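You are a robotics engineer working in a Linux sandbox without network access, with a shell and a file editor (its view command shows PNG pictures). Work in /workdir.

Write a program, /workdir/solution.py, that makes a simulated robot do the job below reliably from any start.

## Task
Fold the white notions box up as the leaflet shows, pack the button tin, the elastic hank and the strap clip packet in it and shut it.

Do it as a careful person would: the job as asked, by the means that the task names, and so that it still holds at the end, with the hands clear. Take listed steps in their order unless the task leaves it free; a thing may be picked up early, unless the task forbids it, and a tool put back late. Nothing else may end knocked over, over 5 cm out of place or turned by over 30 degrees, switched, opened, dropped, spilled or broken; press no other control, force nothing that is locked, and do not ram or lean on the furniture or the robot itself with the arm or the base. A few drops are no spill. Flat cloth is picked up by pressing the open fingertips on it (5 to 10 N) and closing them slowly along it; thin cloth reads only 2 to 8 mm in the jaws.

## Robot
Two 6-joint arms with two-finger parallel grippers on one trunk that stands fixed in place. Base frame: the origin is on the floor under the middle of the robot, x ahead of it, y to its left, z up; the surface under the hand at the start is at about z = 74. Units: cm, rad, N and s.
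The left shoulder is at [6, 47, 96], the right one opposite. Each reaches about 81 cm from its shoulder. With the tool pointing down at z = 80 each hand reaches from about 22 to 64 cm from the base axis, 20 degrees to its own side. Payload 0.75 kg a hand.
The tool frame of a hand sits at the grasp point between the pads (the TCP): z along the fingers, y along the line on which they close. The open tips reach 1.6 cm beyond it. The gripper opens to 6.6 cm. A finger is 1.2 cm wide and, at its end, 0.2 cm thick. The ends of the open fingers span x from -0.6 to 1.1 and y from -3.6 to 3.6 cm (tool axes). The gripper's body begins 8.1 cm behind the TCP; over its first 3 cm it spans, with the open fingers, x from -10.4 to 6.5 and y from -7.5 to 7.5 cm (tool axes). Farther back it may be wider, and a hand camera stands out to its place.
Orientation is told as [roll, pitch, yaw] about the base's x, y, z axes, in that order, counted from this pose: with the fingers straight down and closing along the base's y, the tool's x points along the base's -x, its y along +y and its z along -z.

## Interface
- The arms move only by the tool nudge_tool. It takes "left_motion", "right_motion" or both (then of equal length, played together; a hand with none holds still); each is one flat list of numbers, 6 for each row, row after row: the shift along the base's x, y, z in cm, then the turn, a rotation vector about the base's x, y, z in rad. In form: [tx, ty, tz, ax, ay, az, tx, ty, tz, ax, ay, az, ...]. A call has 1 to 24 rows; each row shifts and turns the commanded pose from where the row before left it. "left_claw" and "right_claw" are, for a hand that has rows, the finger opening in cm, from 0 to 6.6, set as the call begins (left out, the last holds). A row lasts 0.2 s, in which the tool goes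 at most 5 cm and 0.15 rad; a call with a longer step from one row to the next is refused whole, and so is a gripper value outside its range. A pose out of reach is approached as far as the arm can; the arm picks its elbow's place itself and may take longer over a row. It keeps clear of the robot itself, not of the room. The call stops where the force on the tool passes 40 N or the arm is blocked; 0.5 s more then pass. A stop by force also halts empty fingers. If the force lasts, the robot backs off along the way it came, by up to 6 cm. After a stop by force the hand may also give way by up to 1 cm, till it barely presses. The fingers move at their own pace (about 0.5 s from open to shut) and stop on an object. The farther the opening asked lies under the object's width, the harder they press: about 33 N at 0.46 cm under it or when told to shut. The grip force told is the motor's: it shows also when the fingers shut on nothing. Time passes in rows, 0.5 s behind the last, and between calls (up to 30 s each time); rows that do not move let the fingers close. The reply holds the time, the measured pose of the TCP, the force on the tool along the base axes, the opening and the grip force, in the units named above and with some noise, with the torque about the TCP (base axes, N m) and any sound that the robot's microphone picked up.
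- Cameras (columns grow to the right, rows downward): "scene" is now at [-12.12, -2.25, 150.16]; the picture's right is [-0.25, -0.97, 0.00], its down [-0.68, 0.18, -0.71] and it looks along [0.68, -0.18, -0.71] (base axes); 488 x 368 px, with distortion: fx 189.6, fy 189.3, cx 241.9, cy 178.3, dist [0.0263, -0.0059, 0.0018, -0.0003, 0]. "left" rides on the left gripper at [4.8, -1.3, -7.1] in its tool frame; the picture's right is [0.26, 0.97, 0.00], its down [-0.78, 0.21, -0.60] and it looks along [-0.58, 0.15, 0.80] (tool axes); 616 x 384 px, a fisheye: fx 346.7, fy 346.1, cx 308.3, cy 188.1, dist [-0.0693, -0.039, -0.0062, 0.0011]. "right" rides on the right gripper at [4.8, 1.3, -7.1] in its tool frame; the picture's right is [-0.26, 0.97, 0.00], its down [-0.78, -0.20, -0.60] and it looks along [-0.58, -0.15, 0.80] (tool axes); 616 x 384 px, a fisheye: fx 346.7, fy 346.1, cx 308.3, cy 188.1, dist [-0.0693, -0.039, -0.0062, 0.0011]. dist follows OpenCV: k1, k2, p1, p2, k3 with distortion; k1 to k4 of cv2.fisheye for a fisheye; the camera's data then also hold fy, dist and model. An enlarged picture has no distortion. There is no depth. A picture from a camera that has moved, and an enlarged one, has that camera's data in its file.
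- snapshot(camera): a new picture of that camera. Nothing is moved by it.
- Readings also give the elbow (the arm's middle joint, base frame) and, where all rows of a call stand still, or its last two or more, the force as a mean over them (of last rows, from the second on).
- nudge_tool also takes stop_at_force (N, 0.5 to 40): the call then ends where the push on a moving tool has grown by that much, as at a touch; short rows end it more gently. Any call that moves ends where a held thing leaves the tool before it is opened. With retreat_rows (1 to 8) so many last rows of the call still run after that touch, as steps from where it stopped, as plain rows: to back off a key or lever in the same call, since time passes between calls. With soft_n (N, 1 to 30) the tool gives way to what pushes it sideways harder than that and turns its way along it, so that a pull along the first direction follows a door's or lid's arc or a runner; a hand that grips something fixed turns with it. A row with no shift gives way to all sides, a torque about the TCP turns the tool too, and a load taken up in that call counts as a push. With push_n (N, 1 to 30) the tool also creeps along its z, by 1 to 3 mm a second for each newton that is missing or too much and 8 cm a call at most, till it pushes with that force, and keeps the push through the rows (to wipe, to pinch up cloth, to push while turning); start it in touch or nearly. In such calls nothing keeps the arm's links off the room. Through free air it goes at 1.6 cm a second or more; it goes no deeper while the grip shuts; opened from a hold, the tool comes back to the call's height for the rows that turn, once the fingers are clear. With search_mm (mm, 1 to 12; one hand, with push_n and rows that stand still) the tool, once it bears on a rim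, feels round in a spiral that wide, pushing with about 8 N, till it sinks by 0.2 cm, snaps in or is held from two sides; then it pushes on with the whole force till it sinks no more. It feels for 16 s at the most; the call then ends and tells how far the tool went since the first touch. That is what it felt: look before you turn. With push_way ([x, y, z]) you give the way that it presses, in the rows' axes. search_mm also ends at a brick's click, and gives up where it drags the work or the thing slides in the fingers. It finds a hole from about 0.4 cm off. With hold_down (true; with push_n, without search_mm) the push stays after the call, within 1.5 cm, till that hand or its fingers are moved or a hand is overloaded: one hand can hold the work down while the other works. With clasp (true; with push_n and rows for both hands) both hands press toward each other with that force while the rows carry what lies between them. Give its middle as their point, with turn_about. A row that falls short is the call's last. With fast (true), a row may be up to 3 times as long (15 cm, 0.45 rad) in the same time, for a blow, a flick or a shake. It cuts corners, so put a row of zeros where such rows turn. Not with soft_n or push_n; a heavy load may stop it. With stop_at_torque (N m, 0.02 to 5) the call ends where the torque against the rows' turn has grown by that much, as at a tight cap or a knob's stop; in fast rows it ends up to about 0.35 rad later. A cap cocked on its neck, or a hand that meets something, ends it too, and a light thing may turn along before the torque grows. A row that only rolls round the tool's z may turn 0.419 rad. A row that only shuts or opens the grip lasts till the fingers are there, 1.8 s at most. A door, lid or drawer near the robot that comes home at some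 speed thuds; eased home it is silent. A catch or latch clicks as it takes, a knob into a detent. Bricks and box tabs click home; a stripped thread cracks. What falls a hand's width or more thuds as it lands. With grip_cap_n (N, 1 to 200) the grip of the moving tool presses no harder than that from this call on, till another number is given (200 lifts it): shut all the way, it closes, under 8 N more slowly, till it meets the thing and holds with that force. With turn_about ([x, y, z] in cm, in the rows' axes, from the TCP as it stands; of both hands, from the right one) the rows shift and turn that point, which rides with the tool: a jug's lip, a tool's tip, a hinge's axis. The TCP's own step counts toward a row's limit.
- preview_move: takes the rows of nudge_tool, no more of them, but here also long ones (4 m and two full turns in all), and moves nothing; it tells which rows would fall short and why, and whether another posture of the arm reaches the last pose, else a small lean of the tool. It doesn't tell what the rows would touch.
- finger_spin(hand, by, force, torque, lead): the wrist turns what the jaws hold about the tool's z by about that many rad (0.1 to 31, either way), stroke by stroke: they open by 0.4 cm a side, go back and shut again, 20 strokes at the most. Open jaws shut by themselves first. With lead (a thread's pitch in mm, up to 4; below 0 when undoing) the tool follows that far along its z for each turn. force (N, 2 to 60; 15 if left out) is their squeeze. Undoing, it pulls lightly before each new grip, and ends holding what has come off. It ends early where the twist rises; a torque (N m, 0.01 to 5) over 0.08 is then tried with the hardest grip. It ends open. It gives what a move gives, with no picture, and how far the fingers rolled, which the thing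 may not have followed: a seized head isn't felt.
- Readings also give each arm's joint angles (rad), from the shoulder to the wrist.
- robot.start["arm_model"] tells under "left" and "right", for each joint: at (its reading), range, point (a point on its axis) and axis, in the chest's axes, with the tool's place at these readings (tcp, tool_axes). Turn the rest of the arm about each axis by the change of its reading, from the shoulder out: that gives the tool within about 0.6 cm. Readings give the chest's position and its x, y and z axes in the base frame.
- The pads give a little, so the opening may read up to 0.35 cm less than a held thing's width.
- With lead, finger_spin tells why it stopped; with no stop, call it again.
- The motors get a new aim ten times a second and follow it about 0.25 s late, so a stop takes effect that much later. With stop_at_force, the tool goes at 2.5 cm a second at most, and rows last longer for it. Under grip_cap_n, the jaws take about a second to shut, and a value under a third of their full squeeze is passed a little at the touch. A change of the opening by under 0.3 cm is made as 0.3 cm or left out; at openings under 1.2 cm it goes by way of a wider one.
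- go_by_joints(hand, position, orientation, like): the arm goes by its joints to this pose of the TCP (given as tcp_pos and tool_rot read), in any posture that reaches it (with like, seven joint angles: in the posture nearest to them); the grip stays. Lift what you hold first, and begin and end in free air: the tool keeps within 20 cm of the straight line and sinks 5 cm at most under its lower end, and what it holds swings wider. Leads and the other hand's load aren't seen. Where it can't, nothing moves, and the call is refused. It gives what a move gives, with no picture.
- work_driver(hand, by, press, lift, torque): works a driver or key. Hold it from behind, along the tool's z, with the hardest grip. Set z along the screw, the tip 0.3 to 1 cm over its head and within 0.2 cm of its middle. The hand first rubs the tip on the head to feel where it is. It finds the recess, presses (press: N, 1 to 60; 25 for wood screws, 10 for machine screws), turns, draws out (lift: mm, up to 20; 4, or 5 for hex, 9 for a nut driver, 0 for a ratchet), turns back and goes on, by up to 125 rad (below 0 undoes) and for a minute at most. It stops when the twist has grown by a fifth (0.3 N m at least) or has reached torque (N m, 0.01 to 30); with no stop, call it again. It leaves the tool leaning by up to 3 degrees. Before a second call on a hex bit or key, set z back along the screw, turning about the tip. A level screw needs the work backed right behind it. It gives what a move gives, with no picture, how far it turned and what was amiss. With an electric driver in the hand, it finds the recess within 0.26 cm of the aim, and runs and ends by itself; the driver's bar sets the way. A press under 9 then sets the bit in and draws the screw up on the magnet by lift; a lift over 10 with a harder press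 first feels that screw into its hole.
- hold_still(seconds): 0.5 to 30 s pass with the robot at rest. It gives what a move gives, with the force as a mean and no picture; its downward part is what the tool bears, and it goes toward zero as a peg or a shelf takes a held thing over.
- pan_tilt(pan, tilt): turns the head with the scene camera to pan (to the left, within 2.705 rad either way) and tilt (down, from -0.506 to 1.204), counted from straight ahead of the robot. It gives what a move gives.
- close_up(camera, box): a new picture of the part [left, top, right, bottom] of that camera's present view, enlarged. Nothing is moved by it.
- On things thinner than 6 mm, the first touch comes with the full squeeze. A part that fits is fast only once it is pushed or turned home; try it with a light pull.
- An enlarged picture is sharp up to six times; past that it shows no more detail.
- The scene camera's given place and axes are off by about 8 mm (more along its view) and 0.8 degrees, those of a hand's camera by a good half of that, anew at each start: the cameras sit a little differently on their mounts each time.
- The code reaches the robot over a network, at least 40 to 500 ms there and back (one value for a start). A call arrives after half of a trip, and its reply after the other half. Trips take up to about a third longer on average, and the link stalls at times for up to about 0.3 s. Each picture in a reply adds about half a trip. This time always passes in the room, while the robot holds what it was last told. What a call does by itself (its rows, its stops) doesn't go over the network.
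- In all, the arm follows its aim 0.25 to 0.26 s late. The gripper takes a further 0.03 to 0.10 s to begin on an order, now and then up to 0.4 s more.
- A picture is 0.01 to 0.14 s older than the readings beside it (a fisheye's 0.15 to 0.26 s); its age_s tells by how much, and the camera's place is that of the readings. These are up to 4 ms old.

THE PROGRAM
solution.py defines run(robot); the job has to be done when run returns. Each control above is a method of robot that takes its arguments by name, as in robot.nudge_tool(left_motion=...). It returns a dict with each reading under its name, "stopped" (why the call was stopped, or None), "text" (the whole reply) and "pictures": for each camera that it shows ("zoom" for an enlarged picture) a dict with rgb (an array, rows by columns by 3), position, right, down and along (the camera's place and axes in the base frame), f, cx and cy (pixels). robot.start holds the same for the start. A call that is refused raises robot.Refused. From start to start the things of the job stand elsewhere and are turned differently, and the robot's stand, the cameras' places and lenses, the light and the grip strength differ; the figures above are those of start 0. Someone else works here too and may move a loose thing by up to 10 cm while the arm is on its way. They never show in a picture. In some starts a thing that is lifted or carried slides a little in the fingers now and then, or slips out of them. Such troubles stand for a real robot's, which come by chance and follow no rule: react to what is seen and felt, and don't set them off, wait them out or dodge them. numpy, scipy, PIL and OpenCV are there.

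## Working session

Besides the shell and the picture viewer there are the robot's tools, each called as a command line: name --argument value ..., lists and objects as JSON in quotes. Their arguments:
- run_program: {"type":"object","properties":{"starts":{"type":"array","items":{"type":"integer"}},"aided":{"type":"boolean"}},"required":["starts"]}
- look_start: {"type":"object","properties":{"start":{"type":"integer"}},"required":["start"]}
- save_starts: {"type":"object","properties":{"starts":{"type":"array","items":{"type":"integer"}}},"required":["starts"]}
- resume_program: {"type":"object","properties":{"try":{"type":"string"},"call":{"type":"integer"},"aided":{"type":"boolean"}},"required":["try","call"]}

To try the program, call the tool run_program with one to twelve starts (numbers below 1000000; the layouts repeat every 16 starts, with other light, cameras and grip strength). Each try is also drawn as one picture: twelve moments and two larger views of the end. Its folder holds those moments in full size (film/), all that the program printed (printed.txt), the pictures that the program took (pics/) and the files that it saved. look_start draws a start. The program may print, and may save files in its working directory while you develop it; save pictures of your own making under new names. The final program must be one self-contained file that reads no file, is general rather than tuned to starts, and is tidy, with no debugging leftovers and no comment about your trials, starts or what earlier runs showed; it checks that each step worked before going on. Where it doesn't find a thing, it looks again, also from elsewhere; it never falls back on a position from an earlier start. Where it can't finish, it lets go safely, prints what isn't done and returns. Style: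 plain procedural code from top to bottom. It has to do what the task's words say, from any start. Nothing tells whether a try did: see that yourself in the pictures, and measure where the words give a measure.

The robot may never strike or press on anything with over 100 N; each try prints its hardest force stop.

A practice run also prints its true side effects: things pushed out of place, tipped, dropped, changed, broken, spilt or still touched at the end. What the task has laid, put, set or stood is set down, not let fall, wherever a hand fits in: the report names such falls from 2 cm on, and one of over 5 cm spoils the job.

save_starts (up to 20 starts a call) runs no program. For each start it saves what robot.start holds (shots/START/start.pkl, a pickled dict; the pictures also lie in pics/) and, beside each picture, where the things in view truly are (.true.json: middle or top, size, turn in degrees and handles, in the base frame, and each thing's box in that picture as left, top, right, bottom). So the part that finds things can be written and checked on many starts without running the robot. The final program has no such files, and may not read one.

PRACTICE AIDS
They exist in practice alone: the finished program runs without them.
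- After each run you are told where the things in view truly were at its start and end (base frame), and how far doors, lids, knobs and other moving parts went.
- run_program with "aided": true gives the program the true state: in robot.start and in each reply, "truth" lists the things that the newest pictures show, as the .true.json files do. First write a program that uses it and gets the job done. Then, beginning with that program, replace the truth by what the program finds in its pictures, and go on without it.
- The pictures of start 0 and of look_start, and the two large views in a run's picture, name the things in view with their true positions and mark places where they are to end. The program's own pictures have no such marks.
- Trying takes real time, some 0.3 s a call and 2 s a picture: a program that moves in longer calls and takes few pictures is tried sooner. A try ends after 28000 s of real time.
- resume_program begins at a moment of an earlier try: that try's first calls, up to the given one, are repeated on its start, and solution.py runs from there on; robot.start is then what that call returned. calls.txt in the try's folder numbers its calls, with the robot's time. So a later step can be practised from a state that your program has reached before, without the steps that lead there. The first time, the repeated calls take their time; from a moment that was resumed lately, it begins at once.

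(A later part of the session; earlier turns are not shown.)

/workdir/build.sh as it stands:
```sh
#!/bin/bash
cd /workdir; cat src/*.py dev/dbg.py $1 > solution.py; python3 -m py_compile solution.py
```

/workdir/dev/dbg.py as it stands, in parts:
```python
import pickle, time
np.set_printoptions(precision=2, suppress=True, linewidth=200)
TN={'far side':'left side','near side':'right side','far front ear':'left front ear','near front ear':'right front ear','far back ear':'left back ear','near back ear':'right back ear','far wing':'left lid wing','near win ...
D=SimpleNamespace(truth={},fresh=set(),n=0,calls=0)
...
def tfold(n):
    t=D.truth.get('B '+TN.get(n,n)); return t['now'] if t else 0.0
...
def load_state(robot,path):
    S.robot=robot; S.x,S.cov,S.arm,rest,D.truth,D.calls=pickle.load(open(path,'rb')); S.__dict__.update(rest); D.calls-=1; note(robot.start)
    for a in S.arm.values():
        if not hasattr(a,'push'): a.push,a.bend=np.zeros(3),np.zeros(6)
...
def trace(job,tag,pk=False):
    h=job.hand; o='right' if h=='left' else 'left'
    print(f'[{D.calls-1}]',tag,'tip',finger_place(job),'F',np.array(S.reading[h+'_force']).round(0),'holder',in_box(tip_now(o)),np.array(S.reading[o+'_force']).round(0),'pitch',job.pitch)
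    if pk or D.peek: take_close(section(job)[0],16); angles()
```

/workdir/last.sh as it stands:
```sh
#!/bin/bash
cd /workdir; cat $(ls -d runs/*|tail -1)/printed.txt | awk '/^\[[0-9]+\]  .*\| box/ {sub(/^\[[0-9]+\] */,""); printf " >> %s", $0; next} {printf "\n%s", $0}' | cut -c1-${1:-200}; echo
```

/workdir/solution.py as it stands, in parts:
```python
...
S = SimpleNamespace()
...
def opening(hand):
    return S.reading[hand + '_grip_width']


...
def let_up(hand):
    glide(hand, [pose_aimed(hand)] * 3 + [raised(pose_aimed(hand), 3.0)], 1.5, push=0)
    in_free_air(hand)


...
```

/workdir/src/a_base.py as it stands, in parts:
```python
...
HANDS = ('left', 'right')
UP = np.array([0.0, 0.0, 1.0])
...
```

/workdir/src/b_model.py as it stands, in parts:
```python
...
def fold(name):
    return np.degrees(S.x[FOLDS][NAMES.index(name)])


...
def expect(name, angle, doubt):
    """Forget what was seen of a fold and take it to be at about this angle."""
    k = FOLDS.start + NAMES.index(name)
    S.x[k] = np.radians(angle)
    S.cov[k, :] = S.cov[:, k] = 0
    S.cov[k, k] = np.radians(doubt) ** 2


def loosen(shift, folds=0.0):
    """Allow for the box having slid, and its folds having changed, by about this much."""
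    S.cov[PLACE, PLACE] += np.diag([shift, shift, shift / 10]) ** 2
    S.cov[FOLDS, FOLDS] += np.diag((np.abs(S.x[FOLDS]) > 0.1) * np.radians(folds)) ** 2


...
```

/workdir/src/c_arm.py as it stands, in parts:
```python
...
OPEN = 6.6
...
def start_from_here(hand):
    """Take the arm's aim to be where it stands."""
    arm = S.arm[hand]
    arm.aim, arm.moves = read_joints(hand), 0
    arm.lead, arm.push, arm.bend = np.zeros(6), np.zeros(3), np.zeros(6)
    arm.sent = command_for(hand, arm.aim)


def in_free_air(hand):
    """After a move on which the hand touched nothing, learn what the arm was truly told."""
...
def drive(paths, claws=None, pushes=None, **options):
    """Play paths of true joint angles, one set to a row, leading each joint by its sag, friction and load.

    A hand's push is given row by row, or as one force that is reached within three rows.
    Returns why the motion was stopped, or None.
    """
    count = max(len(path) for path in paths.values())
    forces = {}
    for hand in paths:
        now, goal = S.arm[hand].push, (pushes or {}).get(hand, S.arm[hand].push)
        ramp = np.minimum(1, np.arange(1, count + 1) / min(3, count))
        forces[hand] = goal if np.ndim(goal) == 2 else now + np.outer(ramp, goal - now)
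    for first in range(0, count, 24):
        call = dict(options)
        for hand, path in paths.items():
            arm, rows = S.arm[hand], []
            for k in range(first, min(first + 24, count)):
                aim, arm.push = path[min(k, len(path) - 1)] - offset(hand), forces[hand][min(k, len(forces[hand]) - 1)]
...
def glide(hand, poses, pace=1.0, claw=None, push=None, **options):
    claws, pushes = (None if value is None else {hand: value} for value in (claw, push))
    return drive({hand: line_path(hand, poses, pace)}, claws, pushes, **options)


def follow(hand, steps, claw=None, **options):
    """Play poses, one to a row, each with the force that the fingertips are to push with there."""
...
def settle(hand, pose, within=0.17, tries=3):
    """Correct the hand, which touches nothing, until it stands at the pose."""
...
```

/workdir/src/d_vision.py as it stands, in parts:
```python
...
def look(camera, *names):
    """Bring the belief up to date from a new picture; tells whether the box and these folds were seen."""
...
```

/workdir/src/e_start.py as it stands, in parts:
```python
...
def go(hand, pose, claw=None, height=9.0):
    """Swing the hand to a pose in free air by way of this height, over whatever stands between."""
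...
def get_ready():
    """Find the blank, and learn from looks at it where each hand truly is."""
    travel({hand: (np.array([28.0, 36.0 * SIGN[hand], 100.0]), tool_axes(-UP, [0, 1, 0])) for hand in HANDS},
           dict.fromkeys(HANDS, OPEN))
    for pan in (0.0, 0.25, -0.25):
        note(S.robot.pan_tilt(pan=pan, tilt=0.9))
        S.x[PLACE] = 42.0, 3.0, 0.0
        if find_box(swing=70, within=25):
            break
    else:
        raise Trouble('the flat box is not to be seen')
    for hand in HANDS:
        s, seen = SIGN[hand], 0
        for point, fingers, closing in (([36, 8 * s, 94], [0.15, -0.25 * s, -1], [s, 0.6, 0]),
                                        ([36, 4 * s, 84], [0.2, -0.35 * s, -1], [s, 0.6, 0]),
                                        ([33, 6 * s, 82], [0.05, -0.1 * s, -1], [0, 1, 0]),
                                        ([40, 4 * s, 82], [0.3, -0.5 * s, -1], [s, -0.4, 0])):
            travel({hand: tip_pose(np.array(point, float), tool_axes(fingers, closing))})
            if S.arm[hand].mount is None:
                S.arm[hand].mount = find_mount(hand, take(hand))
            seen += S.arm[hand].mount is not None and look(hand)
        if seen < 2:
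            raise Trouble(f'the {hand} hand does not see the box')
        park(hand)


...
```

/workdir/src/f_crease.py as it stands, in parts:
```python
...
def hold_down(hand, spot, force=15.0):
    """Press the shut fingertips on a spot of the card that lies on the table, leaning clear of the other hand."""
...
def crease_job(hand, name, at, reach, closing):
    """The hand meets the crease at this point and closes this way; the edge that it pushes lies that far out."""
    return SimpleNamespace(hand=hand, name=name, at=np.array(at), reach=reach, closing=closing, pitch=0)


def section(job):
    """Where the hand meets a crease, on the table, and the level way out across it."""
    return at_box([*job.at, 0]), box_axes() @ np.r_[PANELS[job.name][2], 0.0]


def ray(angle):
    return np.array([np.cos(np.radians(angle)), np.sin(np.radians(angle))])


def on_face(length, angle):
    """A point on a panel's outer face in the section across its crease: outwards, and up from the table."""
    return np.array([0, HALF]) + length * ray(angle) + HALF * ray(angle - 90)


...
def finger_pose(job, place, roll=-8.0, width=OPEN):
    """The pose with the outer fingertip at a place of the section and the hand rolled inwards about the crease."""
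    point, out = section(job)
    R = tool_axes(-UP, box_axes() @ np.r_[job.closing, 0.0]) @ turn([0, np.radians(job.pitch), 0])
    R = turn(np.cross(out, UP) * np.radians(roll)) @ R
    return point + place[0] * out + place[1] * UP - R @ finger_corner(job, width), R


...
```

resume_program --try "030_start10" --call 45 --aided true

```text
start 10: the program ran to its end; ended at 120 s after 73 calls; force stops 1, the hardest at 40 N; side effects: none; picture: runs/034_start10/film.png
truly, at the start (base frame, cm): white notions box middle [40.4, 8.5, 74.1], turned 180.0 degrees; button tin middle [33.7, 36.0, 75.0], turned -88.0 degrees; white notions box inside top [40.4, 8.3, 74.3], turned 180.0 degrees; elastic hank middle [44.0, 38.2, 74.9], turned -96.0 degrees; strap clip packet middle [42.7, -33.1, 75.0], turned -77.0 degrees; white notions box inner wall middle [40.4, 24.2, 74.1], turned to 0.0 degrees (shut 90.0, open 0.0); white notions box wall top middle [40.4, 21.8, 74.1], turned to -0.0 degrees (shut 90.0, open 0.0); white notions box front wall middle [40.4, 19.3, 74.1], turned to -0.0 degrees (shut 90.0, open 0.0); white notions box right front ear middle [30.1, 19.5, 74.1], turned to -0.0 degrees (shut 90.0, open 0.0); white notions box left front ear middle [50.7, 19.5, 74.1], turned to -0.0 degrees (shut 90.0, open 0.0); white notions box right back ear middle [30.1, -2.3, 74.1], turned to 0.0 degrees (shut 90.0, open 0.0); white notions box right side middle [30.1, 8.5, 74.1], turned to 0.0 degrees (shut 90.0, open 0.0); white notions box right lid wing middle [31.0, -12.9, 74.1], turned to 0.0 degrees (shut 90.0, open 0.0); white notions box back wall middle [40.4, -2.4, 74.1], turned to -0.0 degrees (shut 90.0, open 0.0); white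 notions box lid middle [40.4, -12.7, 74.1], turned to 0.0 degrees (shut 90.0, open 0.0); white notions box left side middle [50.7, 8.4, 74.1], turned to 0.0 degrees (shut 90.0, open 0.0)
truly, at the end (base frame, cm): white notions box middle [40.8, 3.4, 74.2], turned 175.0 degrees; button tin middle [33.7, 36.0, 75.0], turned -88.0 degrees; white notions box inside top [40.7, 3.2, 74.3], turned 175.0 degrees; elastic hank middle [44.0, 38.2, 74.9], turned -96.0 degrees; strap clip packet middle [42.6, -33.2, 75.0], turned -78.0 degrees; white notions box right side middle [30.5, 4.3, 74.2], turned to 0.7 degrees (shut 90.0, open 0.0); white notions box left side middle [51.0, 2.4, 74.2], turned to 0.2 degrees (shut 90.0, open 0.0); white notions box back wall middle [39.8, -7.4, 74.2], turned to -0.0 degrees (shut 90.0, open 0.0); white notions box front wall middle [41.7, 14.1, 74.2], turned to 0.0 degrees (shut 90.0, open 0.0); white notions box right front ear middle [31.5, 15.3, 74.2], turned to 0.0 degrees (shut 90.0, open 0.0); white notions box left back ear middle [50.0, -8.3, 74.2], turned to 0.2 degrees (shut 90.0, open 0.0); white notions box right back ear middle [29.5, -6.4, 74.2], turned to 0.1 degrees (shut 90.0, open 0.0); white notions box wall top middle [42.0, 16.6, 74.2], turned to -0.0 degrees (shut 90.0, open 0.0); white notions box left front ear middle [52.0, 13.4, 74.2], turned to 0.0 degrees (shut 90.0, open 0.0); white notions box inner wall middle [42.2, 19.1, 74.2], turned to -0.0 degrees (shut 90.0, open 0.0); white notions box lid middle [38.8, -17.7, 74.1], turned to 0.0 degrees (shut 90.0, open 0.0)
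truly, parts that move: white notions box inner wall turns from 90 (shut) to 0 (open) degrees: 0 at the start, 0 to 0 on the way, -0 at the end; white notions box wall top turns from 90 (shut) to 0 (open) degrees: -0 at the start, -0 to -0 on the way, -0 at the end; white notions box front wall turns from 90 (shut) to 0 (open) degrees: -0 at the start, -0 to 0.1 on the way, 0 at the end; white notions box right front ear turns from 90 (shut) to 0 (open) degrees: -0 at the start, -0 to -0 on the way, 0 at the end; white notions box left front ear turns from 90 (shut) to 0 (open) degrees: -0 at the start, -0 to -0 on the way, 0 at the end; white notions box right back ear turns from 90 (shut) to 0 (open) degrees: 0 at the start, 0 to 0.1 on the way, 0.1 at the end; white notions box right side turns from 90 (shut) to 0 (open) degrees: 0 at the start, 0 to 8.1 on the way, 0.7 at the end; white notions box right lid wing turns from 90 (shut) to 0 (open) degrees: 0 at the start, 0 to 0.1 on the way, 0.1 at the end
npress tip [3.5  1.69] F [-1.  1. -5.] holder [ 4.14 -1.    0.39] [ 5.  6. 22.] pitch -16
[82]   | box [38.4, 3.4, 74.1] -180.0 0
[83] 0.2 tip [3.38 2.04] F [ 2. -4. -7.] holder [ 4.14 -1.    0.39] [ 4.  5. 23.] pitch -16
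[84]   | box [38.4, 3.4, 74.1] -180.0 0
[85] 0.4 tip [3.46 2.32] F [ 2. -5. -7.] holder [ 4.14 -1.01  0.39] [ 5.  5. 23.] pitch -16
[86]   | box [38.4, 3.4, 74.1] -180.0 0
[87] 0.7 tip [3.43 2.48] F [ 3. -6. -7.] holder [ 4.14 -1.01  0.39] [ 5.  6. 23.] pitch -16
[88]   | box [38.4, 3.4, 74.1] -180.0 0
[89] 1.0 tip [3.42 2.86] F [ 4. -7. -6.] holder [ 4.14 -1.01  0.39] [ 4.  6. 23.] pitch -16
[90]   | box [38.4, 3.4, 74.1] -180.0 0
[91] 1.5 tip [3.61 3.27] F [ 3. -7. -6.] holder [ 4.14 -1.01  0.39] [ 4.  5. 23.] pitch -16
[92]   | box [38.4, 3.4, 74.1] -180.0 0
[93] away tip [5.45 7.54] F [ 0.  1. -5.] holder [ 4.13 -1.01  0.39] [ 4.  5. 23.] pitch -16
[94]   | box [38.4, 3.4, 74.1] -180.0 0
[95] fit  left share 0.99 n 228 sur 0.9 place [38.21  3.45] -0.7 
      truth [38.4, 3.4] -360.0 
[100] down roll -8 F 12 tip [ 5.   -0.02] F [-3.  7. 14.] holder [ 4.23 -0.84  0.38] [ 4.  5. 23.] pitch -16
[101]   | box [38.4, 3.4, 74.1] -180.0 0
   STOP stopped in row 5 (left hand): the force on the tool passed its limit at 40 N (the readings are from after the stop); the commanded pose is now the mea
[102] edge tip [ 4.34 -0.02] F [-2.  2.  1.] holder [ 4.2  -0.82  0.4 ] [-2. -3.  3.] pitch -16
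[103]   | box [38.4, 3.4, 74.1] -180.0 0
[104] unpress tip [1.54 0.23] F [-0. -1. -6.] holder [ 4.41 -0.95  0.43] [-1. -2. -1.] pitch -16
[105]   | box [40.7, 3.4, 74.2] 175.0 0
[106] 0.2 tip [1.49 0.51] F [ 0.  0. -7.] holder [ 4.38 -0.94  0.43] [-1. -3.  0.] pitch -16
[107]   | box [40.8, 3.4, 74.2] 175.0 0
[108] 0.4 tip [1.45 0.65] F [ 1. -1. -6.] holder [ 4.38 -0.93  0.43] [-2. -2.  0.] pitch -16
[109]   | box [40.8, 3.4, 74.2] 175.0 0
[110] 0.7 tip [1.4  1.07] F [ 2. -3. -7.] holder [ 4.37 -0.93  0.43] [-2. -2. -0.] pitch -16
[111]   | box [40.8, 3.4, 74.2] 175.0 0
[112] 1.0 tip [1.45 1.22] F [ 0. -1. -8.] holder [ 4.37 -0.93  0.43] [-1. -2.  0.] pitch -16
[113]   | box [40.8, 3.4, 74.2] 175.0 0
[114] 1.5 tip [1.44 1.71] F [-1.  0. -6.] holder [ 4.37 -0.92  0.43] [-1. -2. -0.] pitch -16
[115]   | box [40.8, 3.4, 74.2] 175.0 0
[116] away tip [5.09 5.78] F [ 0.  0. -6.] holder [ 4.36 -0.92  0.43] [-1. -1.  0.] pitch -16
[117]   | box [40.8, 3.4, 74.2] 175.0 0
[118] fit  left share 0.99 n 271 sur 5.0 place [40.51  3.54] -5.8 
      truth [40.8, 3.4] -5.0
```

```bash
cd /workdir; ./last.sh 200 | head -60
```

```text
[52] fit  left share 0.98 n 254 sur 0.7 place [38.27  3.72] -0.4 
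      truth [38.4, 3.5] -360.0 
[54] down roll -8 F 6 tip [5.04 0.07] F [-1.  4. 15.] holder [ 4.12 -1.    0.4 ] [ 6.  9. 21.] pitch -16 >> | box [38.3, 3.5, 74.1] -180.0 0
[56] edge tip [4.63 0.07] F [-14.  12.  15.] holder [ 4.12 -1.01  0.4 ] [ 5.  8. 23.] pitch -16 >> | box [38.3, 3.4, 74.1] -180.0 0
[58] unpress tip [4.11 0.13] F [-5.  0. -6.] holder [ 4.14 -1.03  0.38] [ 7.  8. 24.] pitch -16 >> | box [38.4, 3.4, 74.1] -180.0 0
[60] 0.2 tip [4.1  0.15] F [-3.  0. -8.] holder [ 4.15 -1.03  0.38] [ 6.  9. 23.] pitch -16 >> | box [38.4, 3.4, 74.1] -180.0 0
[62] 0.4 tip [4.1  0.25] F [-1. -5. -9.] holder [ 4.15 -1.04  0.38] [ 6.  9. 24.] pitch -16 >> near_side=2 | box [38.4, 3.4, 74.1] -180.0 0
[64] 0.7 tip [4.09 0.48] F [ -1.  -4. -10.] holder [ 4.15 -1.04  0.38] [ 6.  7. 23.] pitch -16 >> near_side=5 | box [38.4, 3.4, 74.1] -180.0 0
[66] 1.0 tip [4.09 0.8 ] F [-2. -4. -9.] holder [ 4.15 -1.05  0.38] [ 6.  8. 23.] pitch -16 >> | box [38.4, 3.4, 74.1] -180.0 0
[68] 1.5 tip [2.73 1.75] F [ 0.  0. -6.] holder [ 4.15 -1.05  0.39] [ 6.  7. 24.] pitch -16 >> | box [38.4, 3.4, 74.1] -180.0 0
[70] away tip [4.84 5.97] F [-1.  0. -7.] holder [ 4.14 -1.05  0.39] [ 5.  8. 22.] pitch -16 >> | box [38.4, 3.4, 74.1] -180.0 0
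[72] fit  left share 1.00 n 262 sur 0.4 place [38.26  3.66] -0.4 
      truth [38.4, 3.4] -360.0 
   TEXT left hand out of reach, approached as far as the arm can: row 1 (row 1: the arm would meet the robot's body; short by 0.8 cm and 0.017 rad)
[77] down roll -25 F 6 tip [4.36 0.94] F [ 7. -1.  3.] holder [ 4.14 -1.    0.39] [ 4.  6. 23.] pitch -16 >> | box [38.4, 3.4, 74.1] -180.0 0
[79] edge tip [3.8  1.21] F [-3.  6.  3.] holder [ 4.14 -1.    0.39] [ 5.  6. 22.] pitch -16 >> | box [38.4, 3.4, 74.1] -180.0 0
[81] unpress tip [3.5  1.69] F [-1.  1. -5.] holder [ 4.14 -1.    0.39] [ 5.  6. 22.] pitch -16 >> | box [38.4, 3.4, 74.1] -180.0 0
[83] 0.2 tip [3.38 2.04] F [ 2. -4. -7.] holder [ 4.14 -1.    0.39] [ 4.  5. 23.] pitch -16 >> | box [38.4, 3.4, 74.1] -180.0 0
[85] 0.4 tip [3.46 2.32] F [ 2. -5. -7.] holder [ 4.14 -1.01  0.39] [ 5.  5. 23.] pitch -16 >> | box [38.4, 3.4, 74.1] -180.0 0
[87] 0.7 tip [3.43 2.48] F [ 3. -6. -7.] holder [ 4.14 -1.01  0.39] [ 5.  6. 23.] pitch -16 >> | box [38.4, 3.4, 74.1] -180.0 0
[89] 1.0 tip [3.42 2.86] F [ 4. -7. -6.] holder [ 4.14 -1.01  0.39] [ 4.  6. 23.] pitch -16 >> | box [38.4, 3.4, 74.1] -180.0 0
[91] 1.5 tip [3.61 3.27] F [ 3. -7. -6.] holder [ 4.14 -1.01  0.39] [ 4.  5. 23.] pitch -16 >> | box [38.4, 3.4, 74.1] -180.0 0
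[93] away tip [5.45 7.54] F [ 0.  1. -5.] holder [ 4.13 -1.01  0.39] [ 4.  5. 23.] pitch -16 >> | box [38.4, 3.4, 74.1] -180.0 0
[95] fit  left share 0.99 n 228 sur 0.9 place [38.21  3.45] -0.7 
      truth [38.4, 3.4] -360.0 
[100] down roll -8 F 12 tip [ 5.   -0.02] F [-3.  7. 14.] holder [ 4.23 -0.84  0.38] [ 4.  5. 23.] pitch -16 >> | box [38.4, 3.4, 74.1] -180.0 0
   STOP stopped in row 5 (left hand): the force on the tool passed its limit at 40 N (the readings are from after the stop); the commanded pose is now the mea
[102] edge tip [ 4.34 -0.02] F [-2.  2.  1.] holder [ 4.2  -0.82  0.4 ] [-2. -3.  3.] pitch -16 >> | box [38.4, 3.4, 74.1] -180.0 0
[104] unpress tip [1.54 0.23] F [-0. -1. -6.] holder [ 4.41 -0.95  0.43] [-1. -2. -1.] pitch -16 >> | box [40.7, 3.4, 74.2] 175.0 0
[106] 0.2 tip [1.49 0.51] F [ 0.  0. -7.] holder [ 4.38 -0.94  0.43] [-1. -3.  0.] pitch -16 >> | box [40.8, 3.4, 74.2] 175.0 0
[108] 0.4 tip [1.45 0.65] F [ 1. -1. -6.] holder [ 4.38 -0.93  0.43] [-2. -2.  0.] pitch -16 >> | box [40.8, 3.4, 74.2] 175.0 0
[110] 0.7 tip [1.4  1.07] F [ 2. -3. -7.] holder [ 4.37 -0.93  0.43] [-2. -2. -0.] pitch -16 >> | box [40.8, 3.4, 74.2] 175.0 0
[112] 1.0 tip [1.45 1.22] F [ 0. -1. -8.] holder [ 4.37 -0.93  0.43] [-1. -2.  0.] pitch -16 >> | box [40.8, 3.4, 74.2] 175.0 0
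[114] 1.5 tip [1.44 1.71] F [-1.  0. -6.] holder [ 4.37 -0.92  0.43] [-1. -2. -0.] pitch -16 >> | box [40.8, 3.4, 74.2] 175.0 0
[116] away tip [5.09 5.78] F [ 0.  0. -6.] holder [ 4.36 -0.92  0.43] [-1. -1.  0.] pitch -16 >> | box [40.8, 3.4, 74.2] 175.0 0
[118] fit  left share 0.99 n 271 sur 5.0 place [40.51  3.54] -5.8 
      truth [40.8, 3.4] -5.0 
```

```bash
cd /workdir; python3 - <<'E'
s=open('src/c_arm.py').read()
s=s.replace('''            for hand in paths:
                start_from_here(hand)''','''            for hand in HANDS:
                start_from_here(hand)''')
open('src/c_arm.py','w').write(s)
E
cat > dev/e18.py <<'E'
def run(robot):
    load_state(robot,'/workdir/runs/030_start10/state.pkl')
    D.peek=False
    hold_down('right',(4,-1),22)
    job=crease_job('left','near side',(-8.15,3),4.2,(1,0)); job.pitch=-16
    hand='left'
    go(hand, finger_pose(job, [job.reach + 0.9, 6.0]), OPEN)
    loosen(.3); look(hand)
    for roll,F in ((-8,10),(-8,10),(-8,10)):
        def pl(steps):
            out = section(job)[1]
            return follow(job.hand, [(finger_pose(job, place, roll), force[0] * out + force[1] * UP) for place, force in steps])
        th=fold('near side'); first=min(1.1,on_face(4.2,th)[1])
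        place=on_face(4.2,th)-[0,first]; outside=place+[.7,0]
        glide(hand, [finger_pose(job, [outside[0], 6.0],roll), finger_pose(job, outside + [0, 1.0],roll)], 1.5, OPEN,push=0)
        in_free_air(hand)
        settle(hand, finger_pose(job, outside + [0, 1.0],roll))
        down=np.array([0,-1.]); force=np.array([-F,0.])
        pl([(outside + [0, 0.5], 0 * down)] + [(outside, 3*down)] * 3); trace(job,f'down roll {roll} F {F}')
        pl([(outside + t * (place - outside), down + t * force) for t in (0.25, 0.5, 0.75, 1, 1, 1)]); trace(job,'edge',True)
        for a0 in (0,15,30,45):
            pl([(on_face(4.2,th+a)-[0,first],-F*ray(th+a)+.05*a*ray(th+a+90)) for a in np.arange(a0+5,a0+16,5)]); trace(job,th+a0+15,True)
        glide(hand, [finger_pose(job, [outside[0], 3.0],roll), finger_pose(job, [outside[0], 6.0],roll)], 1.5, OPEN,push=0); in_free_air(hand)
        trace(job,'away',True)
        loosen(.5); expect('near side',tfold('near side'),2); look(hand)
        if tfold('near side')>45: break
E
./build.sh dev/e18.py
```

```text
(no output)
```

resume_program --try "030_start10" --call 45 --aided true

```text
start 10: the program ran to its end; ended at 115 s after 54 calls; force stops 0; side effects: notions box is still touched; picture: runs/035_start10/film.png
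truly, at the start (base frame, cm): white notions box middle [40.4, 8.5, 74.1], turned 180.0 degrees; button tin middle [33.7, 36.0, 75.0], turned -88.0 degrees; white notions box inside top [40.4, 8.3, 74.3], turned 180.0 degrees; elastic hank middle [44.0, 38.2, 74.9], turned -96.0 degrees; strap clip packet middle [42.7, -33.1, 75.0], turned -77.0 degrees; white notions box inner wall middle [40.4, 24.2, 74.1], turned to 0.0 degrees (shut 90.0, open 0.0); white notions box wall top middle [40.4, 21.8, 74.1], turned to -0.0 degrees (shut 90.0, open 0.0); white notions box front wall middle [40.4, 19.3, 74.1], turned to -0.0 degrees (shut 90.0, open 0.0); white notions box right front ear middle [30.1, 19.5, 74.1], turned to -0.0 degrees (shut 90.0, open 0.0); white notions box left front ear middle [50.7, 19.5, 74.1], turned to -0.0 degrees (shut 90.0, open 0.0); white notions box right back ear middle [30.1, -2.3, 74.1], turned to 0.0 degrees (shut 90.0, open 0.0); white notions box right side middle [30.1, 8.5, 74.1], turned to 0.0 degrees (shut 90.0, open 0.0); white notions box right lid wing middle [31.0, -12.9, 74.1], turned to 0.0 degrees (shut 90.0, open 0.0); white notions box back wall middle [40.4, -2.4, 74.1], turned to -0.0 degrees (shut 90.0, open 0.0); white notions box lid middle [40.4, -12.7, 74.1], turned to 0.0 degrees (shut 90.0, open 0.0); white notions box left side middle [50.7, 8.4, 74.1], turned to 0.0 degrees (shut 90.0, open 0.0)
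truly, at the end (base frame, cm): white notions box middle [38.4, 3.4, 74.1], turned 180.0 degrees; button tin middle [33.7, 36.0, 75.0], turned -88.0 degrees; white notions box inside top [38.4, 3.2, 74.3], turned 180.0 degrees; elastic hank middle [44.0, 38.2, 74.9], turned -96.0 degrees; strap clip packet middle [42.7, -33.1, 75.0], turned -77.0 degrees; white notions box left side middle [48.7, 3.3, 74.2], turned to 0.2 degrees (shut 90.0, open 0.0); white notions box right side middle [28.1, 3.4, 74.1], turned to 0.0 degrees (shut 90.0, open 0.0); white notions box back wall middle [38.4, -7.5, 74.1], turned to 0.1 degrees (shut 90.0, open 0.0); white notions box left back ear middle [48.6, -7.5, 74.2], turned to 0.2 degrees (shut 90.0, open 0.0); white notions box right front ear middle [28.2, 14.4, 74.2], turned to 0.0 degrees (shut 90.0, open 0.0); white notions box front wall middle [38.5, 14.2, 74.2], turned to 0.1 degrees (shut 90.0, open 0.0); white notions box left front ear middle [48.8, 14.3, 74.2], turned to 0.0 degrees (shut 90.0, open 0.0); white notions box wall top middle [38.5, 16.7, 74.2], turned to -0.0 degrees (shut 90.0, open 0.0); white notions box right back ear middle [28.1, -7.3, 74.2], turned to 0.1 degrees (shut 90.0, open 0.0); white notions box inner wall middle [38.5, 19.1, 74.2], turned to -0.0 degrees (shut 90.0, open 0.0); white notions box lid middle [38.3, -17.8, 74.2], turned to -0.1 degrees (shut 90.0, open 0.0)
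truly, parts that move: white notions box inner wall turns from 90 (shut) to 0 (open) degrees: 0 at the start, 0 to 0 on the way, -0 at the end; white notions box wall top turns from 90 (shut) to 0 (open) degrees: -0 at the start, -0 to -0 on the way, -0 at the end; white notions box front wall turns from 90 (shut) to 0 (open) degrees: -0 at the start, -0 to 0.1 on the way, 0.1 at the end; white notions box right front ear turns from 90 (shut) to 0 (open) degrees: -0 at the start, -0 to -0 on the way, 0 at the end; white notions box left front ear turns from 90 (shut) to 0 (open) degrees: -0 at the start, -0 to -0 on the way, 0 at the end; white notions box right back ear turns from 90 (shut) to 0 (open) degrees: 0 at the start, 0 to 0.1 on the way, 0.1 at the end; white notions box right side turns from 90 (shut) to 0 (open) degrees: 0 at the start, 0 to 1.4 on the way, 0 at the end; white notions box right lid wing turns from 90 (shut) to 0 (open) degrees: 0 at the start, 0 to 0.1 on the way, 0.1 at the end
64] 59.901990550337125 tip [0.79 3.38] F [-1.  0. -6.] holder [ 4.12 -1.04  0.41] [ 5.  8. 23.] pitch -16
[65]  near_side=1 | box [38.4, 3.4, 74.1] 180.0 0
[66] away tip [4.81 6.  ] F [-1.  1. -6.] holder [ 4.12 -1.05  0.41] [ 5.  7. 22.] pitch -16
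[67]  near_side=1 | box [38.4, 3.4, 74.1] 180.0 0
[68] fit  left share 0.99 n 261 sur 0.6 place [38.27  3.69] -0.4 near_side=2
      truth [38.4, 3.4] 0.0 
[71] down roll -8 F 10 tip [5.01 0.01] F [-0.  1. 13.] holder [ 4.11 -1.03  0.4 ] [ 5.  6. 22.] pitch -16
[72] edge tip [4.07 0.14] F [-15.  10.   5.] holder [ 4.17 -1.07  0.4 ] [ 5.  6. 23.] pitch -16
[73]   | box [38.4, 3.4, 74.1] 180.0 0
[74] 16.946353980994655 tip [1.5  1.38] F [-1.  0. -7.] holder [ 4.16 -1.07  0.4 ] [ 3.  5. 24.] pitch -16
[75]   | box [38.4, 3.4, 74.1] 180.0 0
[76] 31.946353980994655 tip [1.6  2.17] F [ 0. -1. -7.] holder [ 4.16 -1.07  0.41] [ 4.  5. 23.] pitch -16
[77]   | box [38.4, 3.4, 74.1] 180.0 0
[78] 46.94635398099466 tip [1.17 2.83] F [-1.  1. -7.] holder [ 4.16 -1.07  0.41] [ 5.  6. 23.] pitch -16
[79]   | box [38.4, 3.4, 74.1] 180.0 0
[80] 61.94635398099466 tip [0.68 3.23] F [-1.  1. -5.] holder [ 4.16 -1.08  0.41] [ 4.  6. 24.] pitch -16
[81]   | box [38.4, 3.4, 74.1] 180.0 0
[82] away tip [4.68 6.11] F [ 2. -1. -6.] holder [ 4.15 -1.08  0.41] [ 4.  6. 22.] pitch -16
[83]   | box [38.4, 3.4, 74.1] 180.0 0
[84] fit  left share 0.99 n 259 sur 0.4 place [38.31  3.63] -0.8 
      truth [38.4, 3.4] 0.0 
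[86] down roll -8 F 10 tip [4.96 0.04] F [-2.  6. 10.] holder [ 4.12 -1.    0.41] [ 4.  5. 22.] pitch -16
[87] edge tip [1.86 0.33] F [-5.  6.  5.] holder [ 4.12 -1.    0.41] [ 4.  4. 23.] pitch -16
[88]   | box [38.4, 3.4, 74.1] 180.0 0
[89] 16.25382664230863 tip [1.8  1.23] F [-1.  1. -7.] holder [ 4.12 -1.    0.41] [ 3.  4. 23.] pitch -16
[90]   | box [38.4, 3.4, 74.1] 180.0 0
[91] 31.25382664230863 tip [1.65 2.  ] F [ 0.  0. -8.] holder [ 4.12 -1.    0.41] [ 3.  4. 23.] pitch -16
[92]   | box [38.4, 3.4, 74.1] 180.0 0
[93] 46.25382664230863 tip [1.21 2.72] F [-1.  0. -7.] holder [ 4.12 -1.    0.41] [ 4.  5. 24.] pitch -16
[94]   | box [38.4, 3.4, 74.1] 180.0 0
[95] 61.25382664230863 tip [0.82 3.12] F [-0.  0. -6.] holder [ 4.12 -1.    0.41] [ 3.  5. 24.] pitch -16
[96]   | box [38.4, 3.4, 74.1] 180.0 0
[97] away tip [4.79 5.99] F [-0.  0. -6.] holder [ 4.12 -1.01  0.41] [ 5.  5. 24.] pitch -16
[98]   | box [38.4, 3.4, 74.1] 180.0 0
[99] fit  left share 0.98 n 258 sur 0.3 place [38.31  3.6 ] -0.8 
      truth [38.4, 3.4] 0.0
```

```bash
cd /workdir; ./last.sh 200 | head -16
```

```text
[52] fit  left share 0.98 n 254 sur 0.7 place [38.27  3.72] -0.4 
      truth [38.4, 3.5] -360.0 
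[55] down roll -8 F 10 tip [4.88 0.07] F [ 1. -2.  9.] holder [ 4.12 -0.99  0.41] [ 6.  8. 22.] pitch -16
[56] edge tip [4.08 0.2 ] F [-14.   9.   5.] holder [ 4.14 -1.02  0.4 ] [ 7.  8. 22.] pitch -16 >> | box [38.4, 3.4, 74.1] 180.0 0
[58] 14.901990550337125 tip [1.52 1.32] F [ 1.  1. -6.] holder [ 4.14 -1.02  0.4 ] [ 5.  8. 24.] pitch -16 >> near_side=1 | box [38.4, 3.4, 74.1] 180.0 0
[60] 29.901990550337125 tip [1.6 2.1] F [-0. -0. -6.] holder [ 4.13 -1.04  0.41] [ 6.  8. 24.] pitch -16 >> near_side=1 | box [38.4, 3.4, 74.1] 180.0 0
[62] 44.901990550337125 tip [1.27 2.77] F [-0. -1. -6.] holder [ 4.12 -1.04  0.41] [ 6.  6. 22.] pitch -16 >> near_side=1 | box [38.4, 3.4, 74.1] 180.0 0
[64] 59.901990550337125 tip [0.79 3.38] F [-1.  0. -6.] holder [ 4.12 -1.04  0.41] [ 5.  8. 23.] pitch -16 >> near_side=1 | box [38.4, 3.4, 74.1] 180.0 0
[66] away tip [4.81 6.  ] F [-1.  1. -6.] holder [ 4.12 -1.05  0.41] [ 5.  7. 22.] pitch -16 >> near_side=1 | box [38.4, 3.4, 74.1] 180.0 0
[68] fit  left share 0.99 n 261 sur 0.6 place [38.27  3.69] -0.4 near_side=2
      truth [38.4, 3.4] 0.0 
[71] down roll -8 F 10 tip [5.01 0.01] F [-0.  1. 13.] holder [ 4.11 -1.03  0.4 ] [ 5.  6. 22.] pitch -16
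[72] edge tip [4.07 0.14] F [-15.  10.   5.] holder [ 4.17 -1.07  0.4 ] [ 5.  6. 23.] pitch -16 >> | box [38.4, 3.4, 74.1] 180.0 0
[74] 16.946353980994655 tip [1.5  1.38] F [-1.  0. -7.] holder [ 4.16 -1.07  0.4 ] [ 3.  5. 24.] pitch -16 >> | box [38.4, 3.4, 74.1] 180.0 0
[76] 31.946353980994655 tip [1.6  2.17] F [ 0. -1. -7.] holder [ 4.16 -1.07  0.41] [ 4.  5. 23.] pitch -16 >> | box [38.4, 3.4, 74.1] 180.0 0
```

```bash
cd /workdir; python3 - <<'E'
s=open('dev/dbg.py').read()
s=s.replace("import pickle, time\n","""import pickle, time, builtins, traceback
_log=open('log.txt','w')
def print(*a,**k):
    builtins.print(*a,**k,file=_log); _log.flush()
""")
open('dev/dbg.py','w').write(s)
E
cat > dev/tail.py <<'E'
_run=run
def run(robot):
    try: _run(robot)
    except Exception: print(traceback.format_exc()[-900:])
E
cat > build.sh <<'E'
#!/bin/bash
cd /workdir; cat src/*.py dev/dbg.py $1 dev/tail.py > solution.py; python3 -m py_compile solution.py
E
sed -i 's/printed.txt/log.txt/' last.sh
cat > dev/e18.py <<'E'
def trial(job,roll,F,dn,mode):
    hand=job.hand
    def pl(steps,claw=None,w=OPEN,**o):
        out = section(job)[1]
        return follow(job.hand, [(finger_pose(job, place, roll,w), force[0] * out + force[1] * UP) for place, force in steps],claw,**o)
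    go(hand, finger_pose(job, [job.reach + 0.9, 6.0]), OPEN)
    loosen(.3); look(hand)
    th=fold(job.name); first=min(1.1,on_face(4.2,th)[1])
    place=on_face(4.2,th)-[0,first]; outside=place+[.5,0]
    glide(hand, [finger_pose(job, [outside[0], 6.0],roll), finger_pose(job, outside + [0, 1.0],roll)], 1.5, OPEN,push=0)
    in_free_air(hand)
    settle(hand, finger_pose(job, outside + [0, 1.0],roll),.12)
    down=np.array([0,-dn]); force=np.array([-F,0.])
    pl([(outside + [0, 0.5], 0 * down)] + [(outside, down)] * 3); trace(job,f'{job.name} {mode} down roll {roll} F {F} dn {dn}')
    arc=[(on_face(4.2,th+a)-[0,first],-F*ray(th+a)+.06*a*ray(th+a+90)) for a in (7,14,21,28,35)]
    if mode=='arm':
        pl([(outside + t * (place - outside), down + t * force) for t in (0.5, 1, 1)]+[(place,force+down*t) for t in (.8,.6,.4,.2,0)]); trace(job,'edge')
        pl(arc); trace(job,'up',True)
    else:
        pl([(outside,down*.6)]*5+[(outside,down*t) for t in (.4,.2,0,0)],2.0,grip_cap_n=F/2); trace(job,f'edge w {opening(hand)} g {S.reading[hand+"_grasp_force"]}')
        pl([(p+[.5,0],f*[0,1]) for p,f in arc]); trace(job,f'up w {opening(hand)} g {S.reading[hand+"_grasp_force"]}',True)
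    glide(hand, [finger_pose(job, [outside[0]+.5, 2.5],roll), finger_pose(job, [outside[0], 6.0],roll)], 1.5, OPEN,push=0); in_free_air(hand)
    trace(job,'away',True)
    loosen(.5); expect(job.name,tfold(job.name),2)
    return tfold(job.name)>4
def run(robot):
    load_state(robot,'/workdir/runs/030_start10/state.pkl')
    D.peek=False
    hold_down('right',(4,-2),20)
    job=crease_job('left','near side',(-8.15,3),4.2,(1,0)); job.pitch=-16
    for a in ((-8,6,4,'arm'),(-8,4,3,'arm'),(-3,6,4,'arm'),(-8,6,4,'grip')):
        if trial(job,*a): break
    let_up('right'); hold_down('right',(-4,-3),20)
    job=crease_job('left','far side',(8.15,4),4.2,(1,0)); job.pitch=-16
    for a in ((-8,6,4,'grip'),(-8,4,3,'grip'),(-8,6,4,'arm')):
        if trial(job,*a): break
E
./build.sh dev/e18.py
```

```text
(no output)
```

resume_program --try "030_start10" --call 45 --aided true

```text
start 10: the program ran to its end; ended at 175 s after 102 calls; force stops 1, the hardest at 40 N; side effects: none; picture: runs/036_start10/film.png
truly, at the start (base frame, cm): white notions box middle [40.4, 8.5, 74.1], turned 180.0 degrees; button tin middle [33.7, 36.0, 75.0], turned -88.0 degrees; white notions box inside top [40.4, 8.3, 74.3], turned 180.0 degrees; elastic hank middle [44.0, 38.2, 74.9], turned -96.0 degrees; strap clip packet middle [42.7, -33.1, 75.0], turned -77.0 degrees; white notions box inner wall middle [40.4, 24.2, 74.1], turned to 0.0 degrees (shut 90.0, open 0.0); white notions box wall top middle [40.4, 21.8, 74.1], turned to -0.0 degrees (shut 90.0, open 0.0); white notions box front wall middle [40.4, 19.3, 74.1], turned to -0.0 degrees (shut 90.0, open 0.0); white notions box right front ear middle [30.1, 19.5, 74.1], turned to -0.0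 degrees (shut 90.0, open 0.0); white notions box left front ear middle [50.7, 19.5, 74.1], turned to -0.0 degrees (shut 90.0, open 0.0); white notions box right back ear middle [30.1, -2.3, 74.1], turned to 0.0 degrees (shut 90.0, open 0.0); white notions box right side middle [30.1, 8.5, 74.1], turned to 0.0 degrees (shut 90.0, open 0.0); white notions box right lid wing middle [31.0, -12.9, 74.1], turned to 0.0 degrees (shut 90.0, open 0.0); white notions box back wall middle [40.4, -2.4, 74.1], turned to -0.0 degrees (shut 90.0, open 0.0); white notions box lid middle [40.4, -12.7, 74.1], turned to 0.0 degrees (shut 90.0, open 0.0); white notions box left side middle [50.7, 8.4, 74.1], turned to 0.0 degrees (shut 90.0, open 0.0)
truly, at the end (base frame, cm): white notions box middle [38.4, 3.4, 74.1], turned 180.0 degrees; button tin middle [33.7, 36.0, 75.0], turned -88.0 degrees; white notions box inside top [38.4, 3.2, 74.3], turned 180.0 degrees; strap clip packet middle [42.7, -33.1, 75.0], turned -77.0 degrees; white notions box right side middle [28.1, 3.4, 74.2], turned to 0.3 degrees (shut 90.0, open 0.0); white notions box right back ear middle [28.1, -7.4, 74.2], turned to 0.1 degrees (shut 90.0, open 0.0); white notions box back wall middle [38.4, -7.5, 74.2], turned to 0.1 degrees (shut 90.0, open 0.0); white notions box right front ear middle [28.2, 14.4, 74.2], turned to 0.0 degrees (shut 90.0, open 0.0); white notions box left side middle [48.7, 3.3, 74.2], turned to 0.2 degrees (shut 90.0, open 0.0); white notions box front wall middle [38.5, 14.2, 74.2], turned to 0.2 degrees (shut 90.0, open 0.0); white notions box left back ear middle [48.7, -7.4, 74.2], turned to 0.2 degrees (shut 90.0, open 0.0); white notions box wall top middle [38.5, 16.7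, 74.2], turned to -0.0 degrees (shut 90.0, open 0.0); white notions box lid middle [38.4, -17.8, 74.2], turned to -0.1 degrees (shut 90.0, open 0.0); white notions box right lid wing middle [29.0, -18.0, 74.2], turned to 0.1 degrees (shut 90.0, open 0.0); white notions box inner wall middle [38.5, 19.1, 74.2], turned to -0.0 degrees (shut 90.0, open 0.0); white notions box left front ear middle [48.8, 14.4, 74.2], turned to 0.0 degrees (shut 90.0, open 0.0)
truly, parts that move: white notions box inner wall turns from 90 (shut) to 0 (open) degrees: 0 at the start, 0 to 0 on the way, -0 at the end; white notions box wall top turns from 90 (shut) to 0 (open) degrees: -0 at the start, -0 to -0 on the way, -0 at the end; white notions box front wall turns from 90 (shut) to 0 (open) degrees: -0 at the start, -0 to 0.3 on the way, 0.2 at the end; white notions box right front ear turns from 90 (shut) to 0 (open) degrees: -0 at the start, -0 to -0 on the way, 0 at the end; white notions box left front ear turns from 90 (shut) to 0 (open) degrees: -0 at the start, -0 to -0 on the way, 0 at the end; white notions box right back ear turns from 90 (shut) to 0 (open) degrees: 0 at the start, 0 to 0.1 on the way, 0.1 at the end; white notions box right side turns from 90 (shut) to 0 (open) degrees: 0 at the start, 0 to 1.3 on the way, 0.3 at the end; white notions box right lid wing turns from 90 (shut) to 0 (open) degrees: 0 at the start, 0 to 0.1 on the way, 0.1 at the end
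```

```bash
cd /workdir; ./last.sh 200 | grep -v -e truth -e fit
```

```text
[57] near side arm down roll -8 F 6 dn 4 tip [4.77 0.05] F [-0.  1. 17.] holder [ 4.23 -2.09  0.41] [ 5.  4. 20.] pitch -16
[58] edge tip [4.12 0.12] F [-6.  0. -4.] holder [ 4.23 -2.12  0.41] [ 2.  3. 21.] pitch -16
[59] up tip [2.27 2.33] F [-0.  0. -7.] holder [ 4.22 -2.12  0.42] [ 4.  3. 22.] pitch -16 >> | box [38.4, 3.4, 74.1] 180.0 0
[61] away tip [4.82 5.95] F [-1. -1. -7.] holder [ 4.22 -2.12  0.42] [ 2.  3. 21.] pitch -16 >> | box [38.4, 3.4, 74.1] 180.0 0
[68] near side arm down roll -8 F 4 dn 3 tip [4.83 0.05] F [-3.  3. 15.] holder [ 4.24 -2.07  0.42] [ 5.  3. 21.] pitch -16
[69] edge tip [4.11 0.14] F [-6.  3. -5.] holder [ 4.25 -2.08  0.41] [ 3.  4. 22.] pitch -16
[70] up tip [2.62 2.62] F [-0. -1. -7.] holder [ 4.25 -2.08  0.42] [ 3.  2. 22.] pitch -16 >> | box [38.4, 3.4, 74.1] 180.0 0
[72] away tip [4.71 5.9 ] F [ 0. -1. -6.] holder [ 4.24 -2.08  0.42] [ 2.  4. 22.] pitch -16 >> | box [38.4, 3.4, 74.1] 180.0 0
[79] near side arm down roll -3 F 6 dn 4 tip [4.78 0.06] F [-1.  2. 13.] holder [ 4.19 -2.13  0.42] [ 3.  4. 22.] pitch -16
[80] edge tip [4.15 0.09] F [-5.  1. -4.] holder [ 4.24 -2.17  0.41] [ 3.  2. 22.] pitch -16
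[81] up tip [1.94 2.51] F [-0. -0. -6.] holder [ 4.24 -2.17  0.42] [ 2.  3. 22.] pitch -16 >> | box [38.4, 3.4, 74.1] 180.0 0
[83] away tip [4.7  5.95] F [ 0.  0. -7.] holder [ 4.24 -2.17  0.42] [ 3.  3. 21.] pitch -16 >> | box [38.4, 3.4, 74.1] 180.0 0
[91] near side grip down roll -8 F 6 dn 4 tip [4.85 0.07] F [-1.  1. 15.] holder [ 4.19 -2.12  0.41] [ 3.  4. 20.] pitch -16
[92] edge w 3.49 g 0.1 tip [3.03 0.53] F [ 0. -0. -4.] holder [ 4.18 -2.11  0.42] [ 3.  2. 22.] pitch -16
[93] up w 2.0 g 0.0 tip [1.82 2.62] F [-1. -0. -6.] holder [ 4.18 -2.11  0.42] [ 3.  2. 22.] pitch -16 >> | box [38.4, 3.3, 74.1] 180.0 0
[95] away tip [4.61 6.14] F [ 0. -1. -7.] holder [ 4.18 -2.11  0.42] [ 2.  3. 22.] pitch -16 >> | box [38.4, 3.3, 74.1] 180.0 0
   TEXT right hand out of reach, approached as far as the arm can: row 1 (row 1: the arm would meet the other arm; short by 3.3 cm and 0.017 rad)
   TEXT right hand out of reach, approached as far as the arm can: row 3 (row 3: the arm would meet the other arm; short by 0.7 cm and 0.0 rad)
   TEXT right hand out of reach, approached as far as the arm can: row 4 (row 4: the arm would meet the other arm; short by 1.3 cm and 0.0 rad)
   TEXT right hand out of reach, approached as far as the arm can: row 4 (row 4: the arm would meet the other arm; short by 1.3 cm and 0.0 rad)
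   TEXT right hand out of reach, approached as far as the arm can: row 7 (row 7: the arm would meet the other arm; short by 0.5 cm and 0.0 rad)
   TEXT right hand out of reach, approached as far as the arm can: row 1 (row 1: the arm would meet the other arm; short by 1.8 cm and 0.035 rad)
   TEXT left hand out of reach, approached as far as the arm can: row 1 (row 1: the arm would meet the other arm; short by 1.2 cm and 0.0 rad)
   TEXT left hand out of reach, approached as far as the arm can: row 2 (row 2: the arm would meet the other arm; short by 3.1 cm and 0.035 rad)
   TEXT left hand out of reach, approached as far as the arm can: row 5 (row 5: the arm would meet the other arm; short by 0.7 cm and 0.017 rad)
   TEXT left hand out of reach, approached as far as the arm can: row 7 (row 7: the arm would meet the other arm; short by 1.3 cm and 0.017 rad)
   TEXT left hand out of reach, approached as far as the arm can: row 3 (row 3: the arm would meet the other arm; short by 0.8 cm and 0.017 rad)
   TEXT left hand out of reach, approached as far as the arm can: row 2 (row 2: the arm would meet the robot's body; short by 1.3 cm and 0.017 rad)
   TEXT left hand out of reach, approached as far as the arm can: row 1 (row 1: the arm would meet the robot's body; short by 4.8 cm and 0.087 rad)
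[114] far side grip down roll -8 F 6 dn 4 tip [-12.9    5.39] F [-17.   5.  18.] holder [-0.84 -5.48  8.53] [  9.  -3. -12.] pitch -16
   TEXT left hand out of reach, approached as far as the arm can: row 1 (row 1: the arm would meet the other arm; short by 2.0 cm and 0.035 rad)
[115] edge w 5.68 g 0.0 tip [-13.33   5.32] F [-16.   4.  15.] holder [-0.84 -5.49  8.51] [ 10.  -3. -11.] pitch -16
   TEXT left hand out of reach, approached as far as the arm can: row 3 (row 3: the arm would meet the other arm; short by 0.5 cm and 0.0 rad)
[116] up w 3.88 g 0.1 tip [-14.35   5.28] F [-11.  -3.  11.] holder [-0.95 -5.39  8.5 ] [  8.  -1. -11.] pitch -16 >> | box [38.4, 3.4, 74.1] 180.0 0
   TEXT left hand out of reach, approached as far as the arm can: row 1 (row 1: the arm would meet the other arm; short by 1.6 cm and 0.017 rad)
[118] away tip [-13.07   5.4 ] F [-9. -7. 12.] holder [-0.97 -5.38  8.5 ] [ 9. -2. -9.] pitch -16 >> | box [38.4, 3.4, 74.1] 180.0 0
   TEXT left hand out of reach, approached as far as the arm can: row 2 (row 2: the arm would meet the other arm; short by 2.9 cm and 0.035 rad)
   TEXT left hand out of reach, approached as far as the arm can: row 1 (row 1: the arm would meet the robot's body; short by 3.2 cm and 0.035 rad)
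   TEXT left hand out of reach, approached as far as the arm can: row 1 (row 1: the arm would meet the robot's body; short by 5.0 cm and 0.07 rad)
   TEXT left hand out of reach, approached as far as the arm can: row 1 (row 1: the arm would meet the robot's body; short by 4.9 cm and 0.07 rad)
   TEXT left hand out of reach, approached as far as the arm can: row 1 (row 1: the arm would meet the robot's body; short by 4.9 cm and 0.07 rad)
   TEXT left hand out of reach, approached as far as the arm can: row 1 (row 1: the arm would meet the robot's body; short by 4.7 cm and 0.07 rad)
   TEXT left hand out of reach, approached as far as the arm can: row 1 (row 1: the arm would meet the other arm; short by 3.5 cm and 0.052 rad)
[128] far side grip down roll -8 F 4 dn 3 tip [-18.33   4.21] F [-3.  6.  3.] holder [-4.22 -3.18  9.22] [ 0. -1. -2.] pitch -16
   TEXT left hand out of reach, approached as far as the arm can: row 1 (row 1: the arm would meet the other arm; short by 0.6 cm and 0.017 rad)
[129] edge w 4.67 g 0.1 tip [-19.02   4.26] F [ 0.  0. -3.] holder [-4.18 -3.15  9.23] [ 0.  0. -2.] pitch -16
[130] up w 1.98 g 0.0 tip [-21.35   5.59] F [  5. -10.  -5.] holder [-4.18 -3.14  9.26] [ 0.  0. -2.] pitch -16 >> | box [38.4, 3.4, 74.1] 180.0 0
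[132] away tip [-18.57   7.46] F [  4.  -4. -20.] holder [-4.42 -2.48 10.52] [-3. -1.  9.] pitch -16 >> | box [38.4, 3.4, 74.1] 180.0 0
   TEXT left hand out of reach, approached as far as the arm can: row 4 (row 4: the arm would meet the other arm; short by 2.7 cm and 0.052 rad)
   TEXT left hand out of reach, approached as far as the arm can: row 2 (row 2: the arm would meet the robot's body; short by 1.5 cm and 0.017 rad)
   TEXT left hand out of reach, approached as far as the arm can: row 1 (row 1: the arm would meet the robot's body; short by 4.1 cm and 0.087 rad)
   STOP stopped in row 2 (left hand): the force on the tool passed its limit at 40 N (the readings are from after the stop); the commanded pose is now the mea
   TEXT left hand out of reach, approached as far as the arm can: row 2 (row 2: the arm would meet the other arm; short by 0.9 cm and 0.017 rad)
   TEXT left hand out of reach, approached as far as the arm can: row 1 (row 1: the arm would meet the robot's body; short by 1.4 cm and 0.035 rad)
   TEXT left hand out of reach, approached as far as the arm can: row 1 (row 1: the arm would meet the other arm; short by 1.7 cm and 0.035 rad)
[142] far side arm down roll -8 F 6 dn 4 tip [-18.46   6.95] F [  4. -11.  -3.] holder [-2.85 -3.47 11.21] [2. 2. 0.] pitch -16
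[143] edge tip [-19.56   8.47] F [ -0.  10. -11.] holder [-2.54 -3.53 11.8 ] [-2. -6.  8.] pitch -16
[144] up tip [-20.13   8.71] F [  6.  -4. -20.] holder [-3.01 -3.24 11.81] [-2. -4.  8.] pitch -16 >> | box [38.4, 3.4, 74.1] 180.0 0
   TEXT left hand out of reach, approached as far as the arm can: row 3 (row 3: the arm would meet the other arm; short by 2.5 cm and 0.017 rad)
[146] away tip [-19.27   8.74] F [  3. -14. -16.] holder [-2.34 -3.55 11.89] [-0. -3.  6.] pitch -16 >> | box [38.4, 3.4, 74.1] 180.0 0
```

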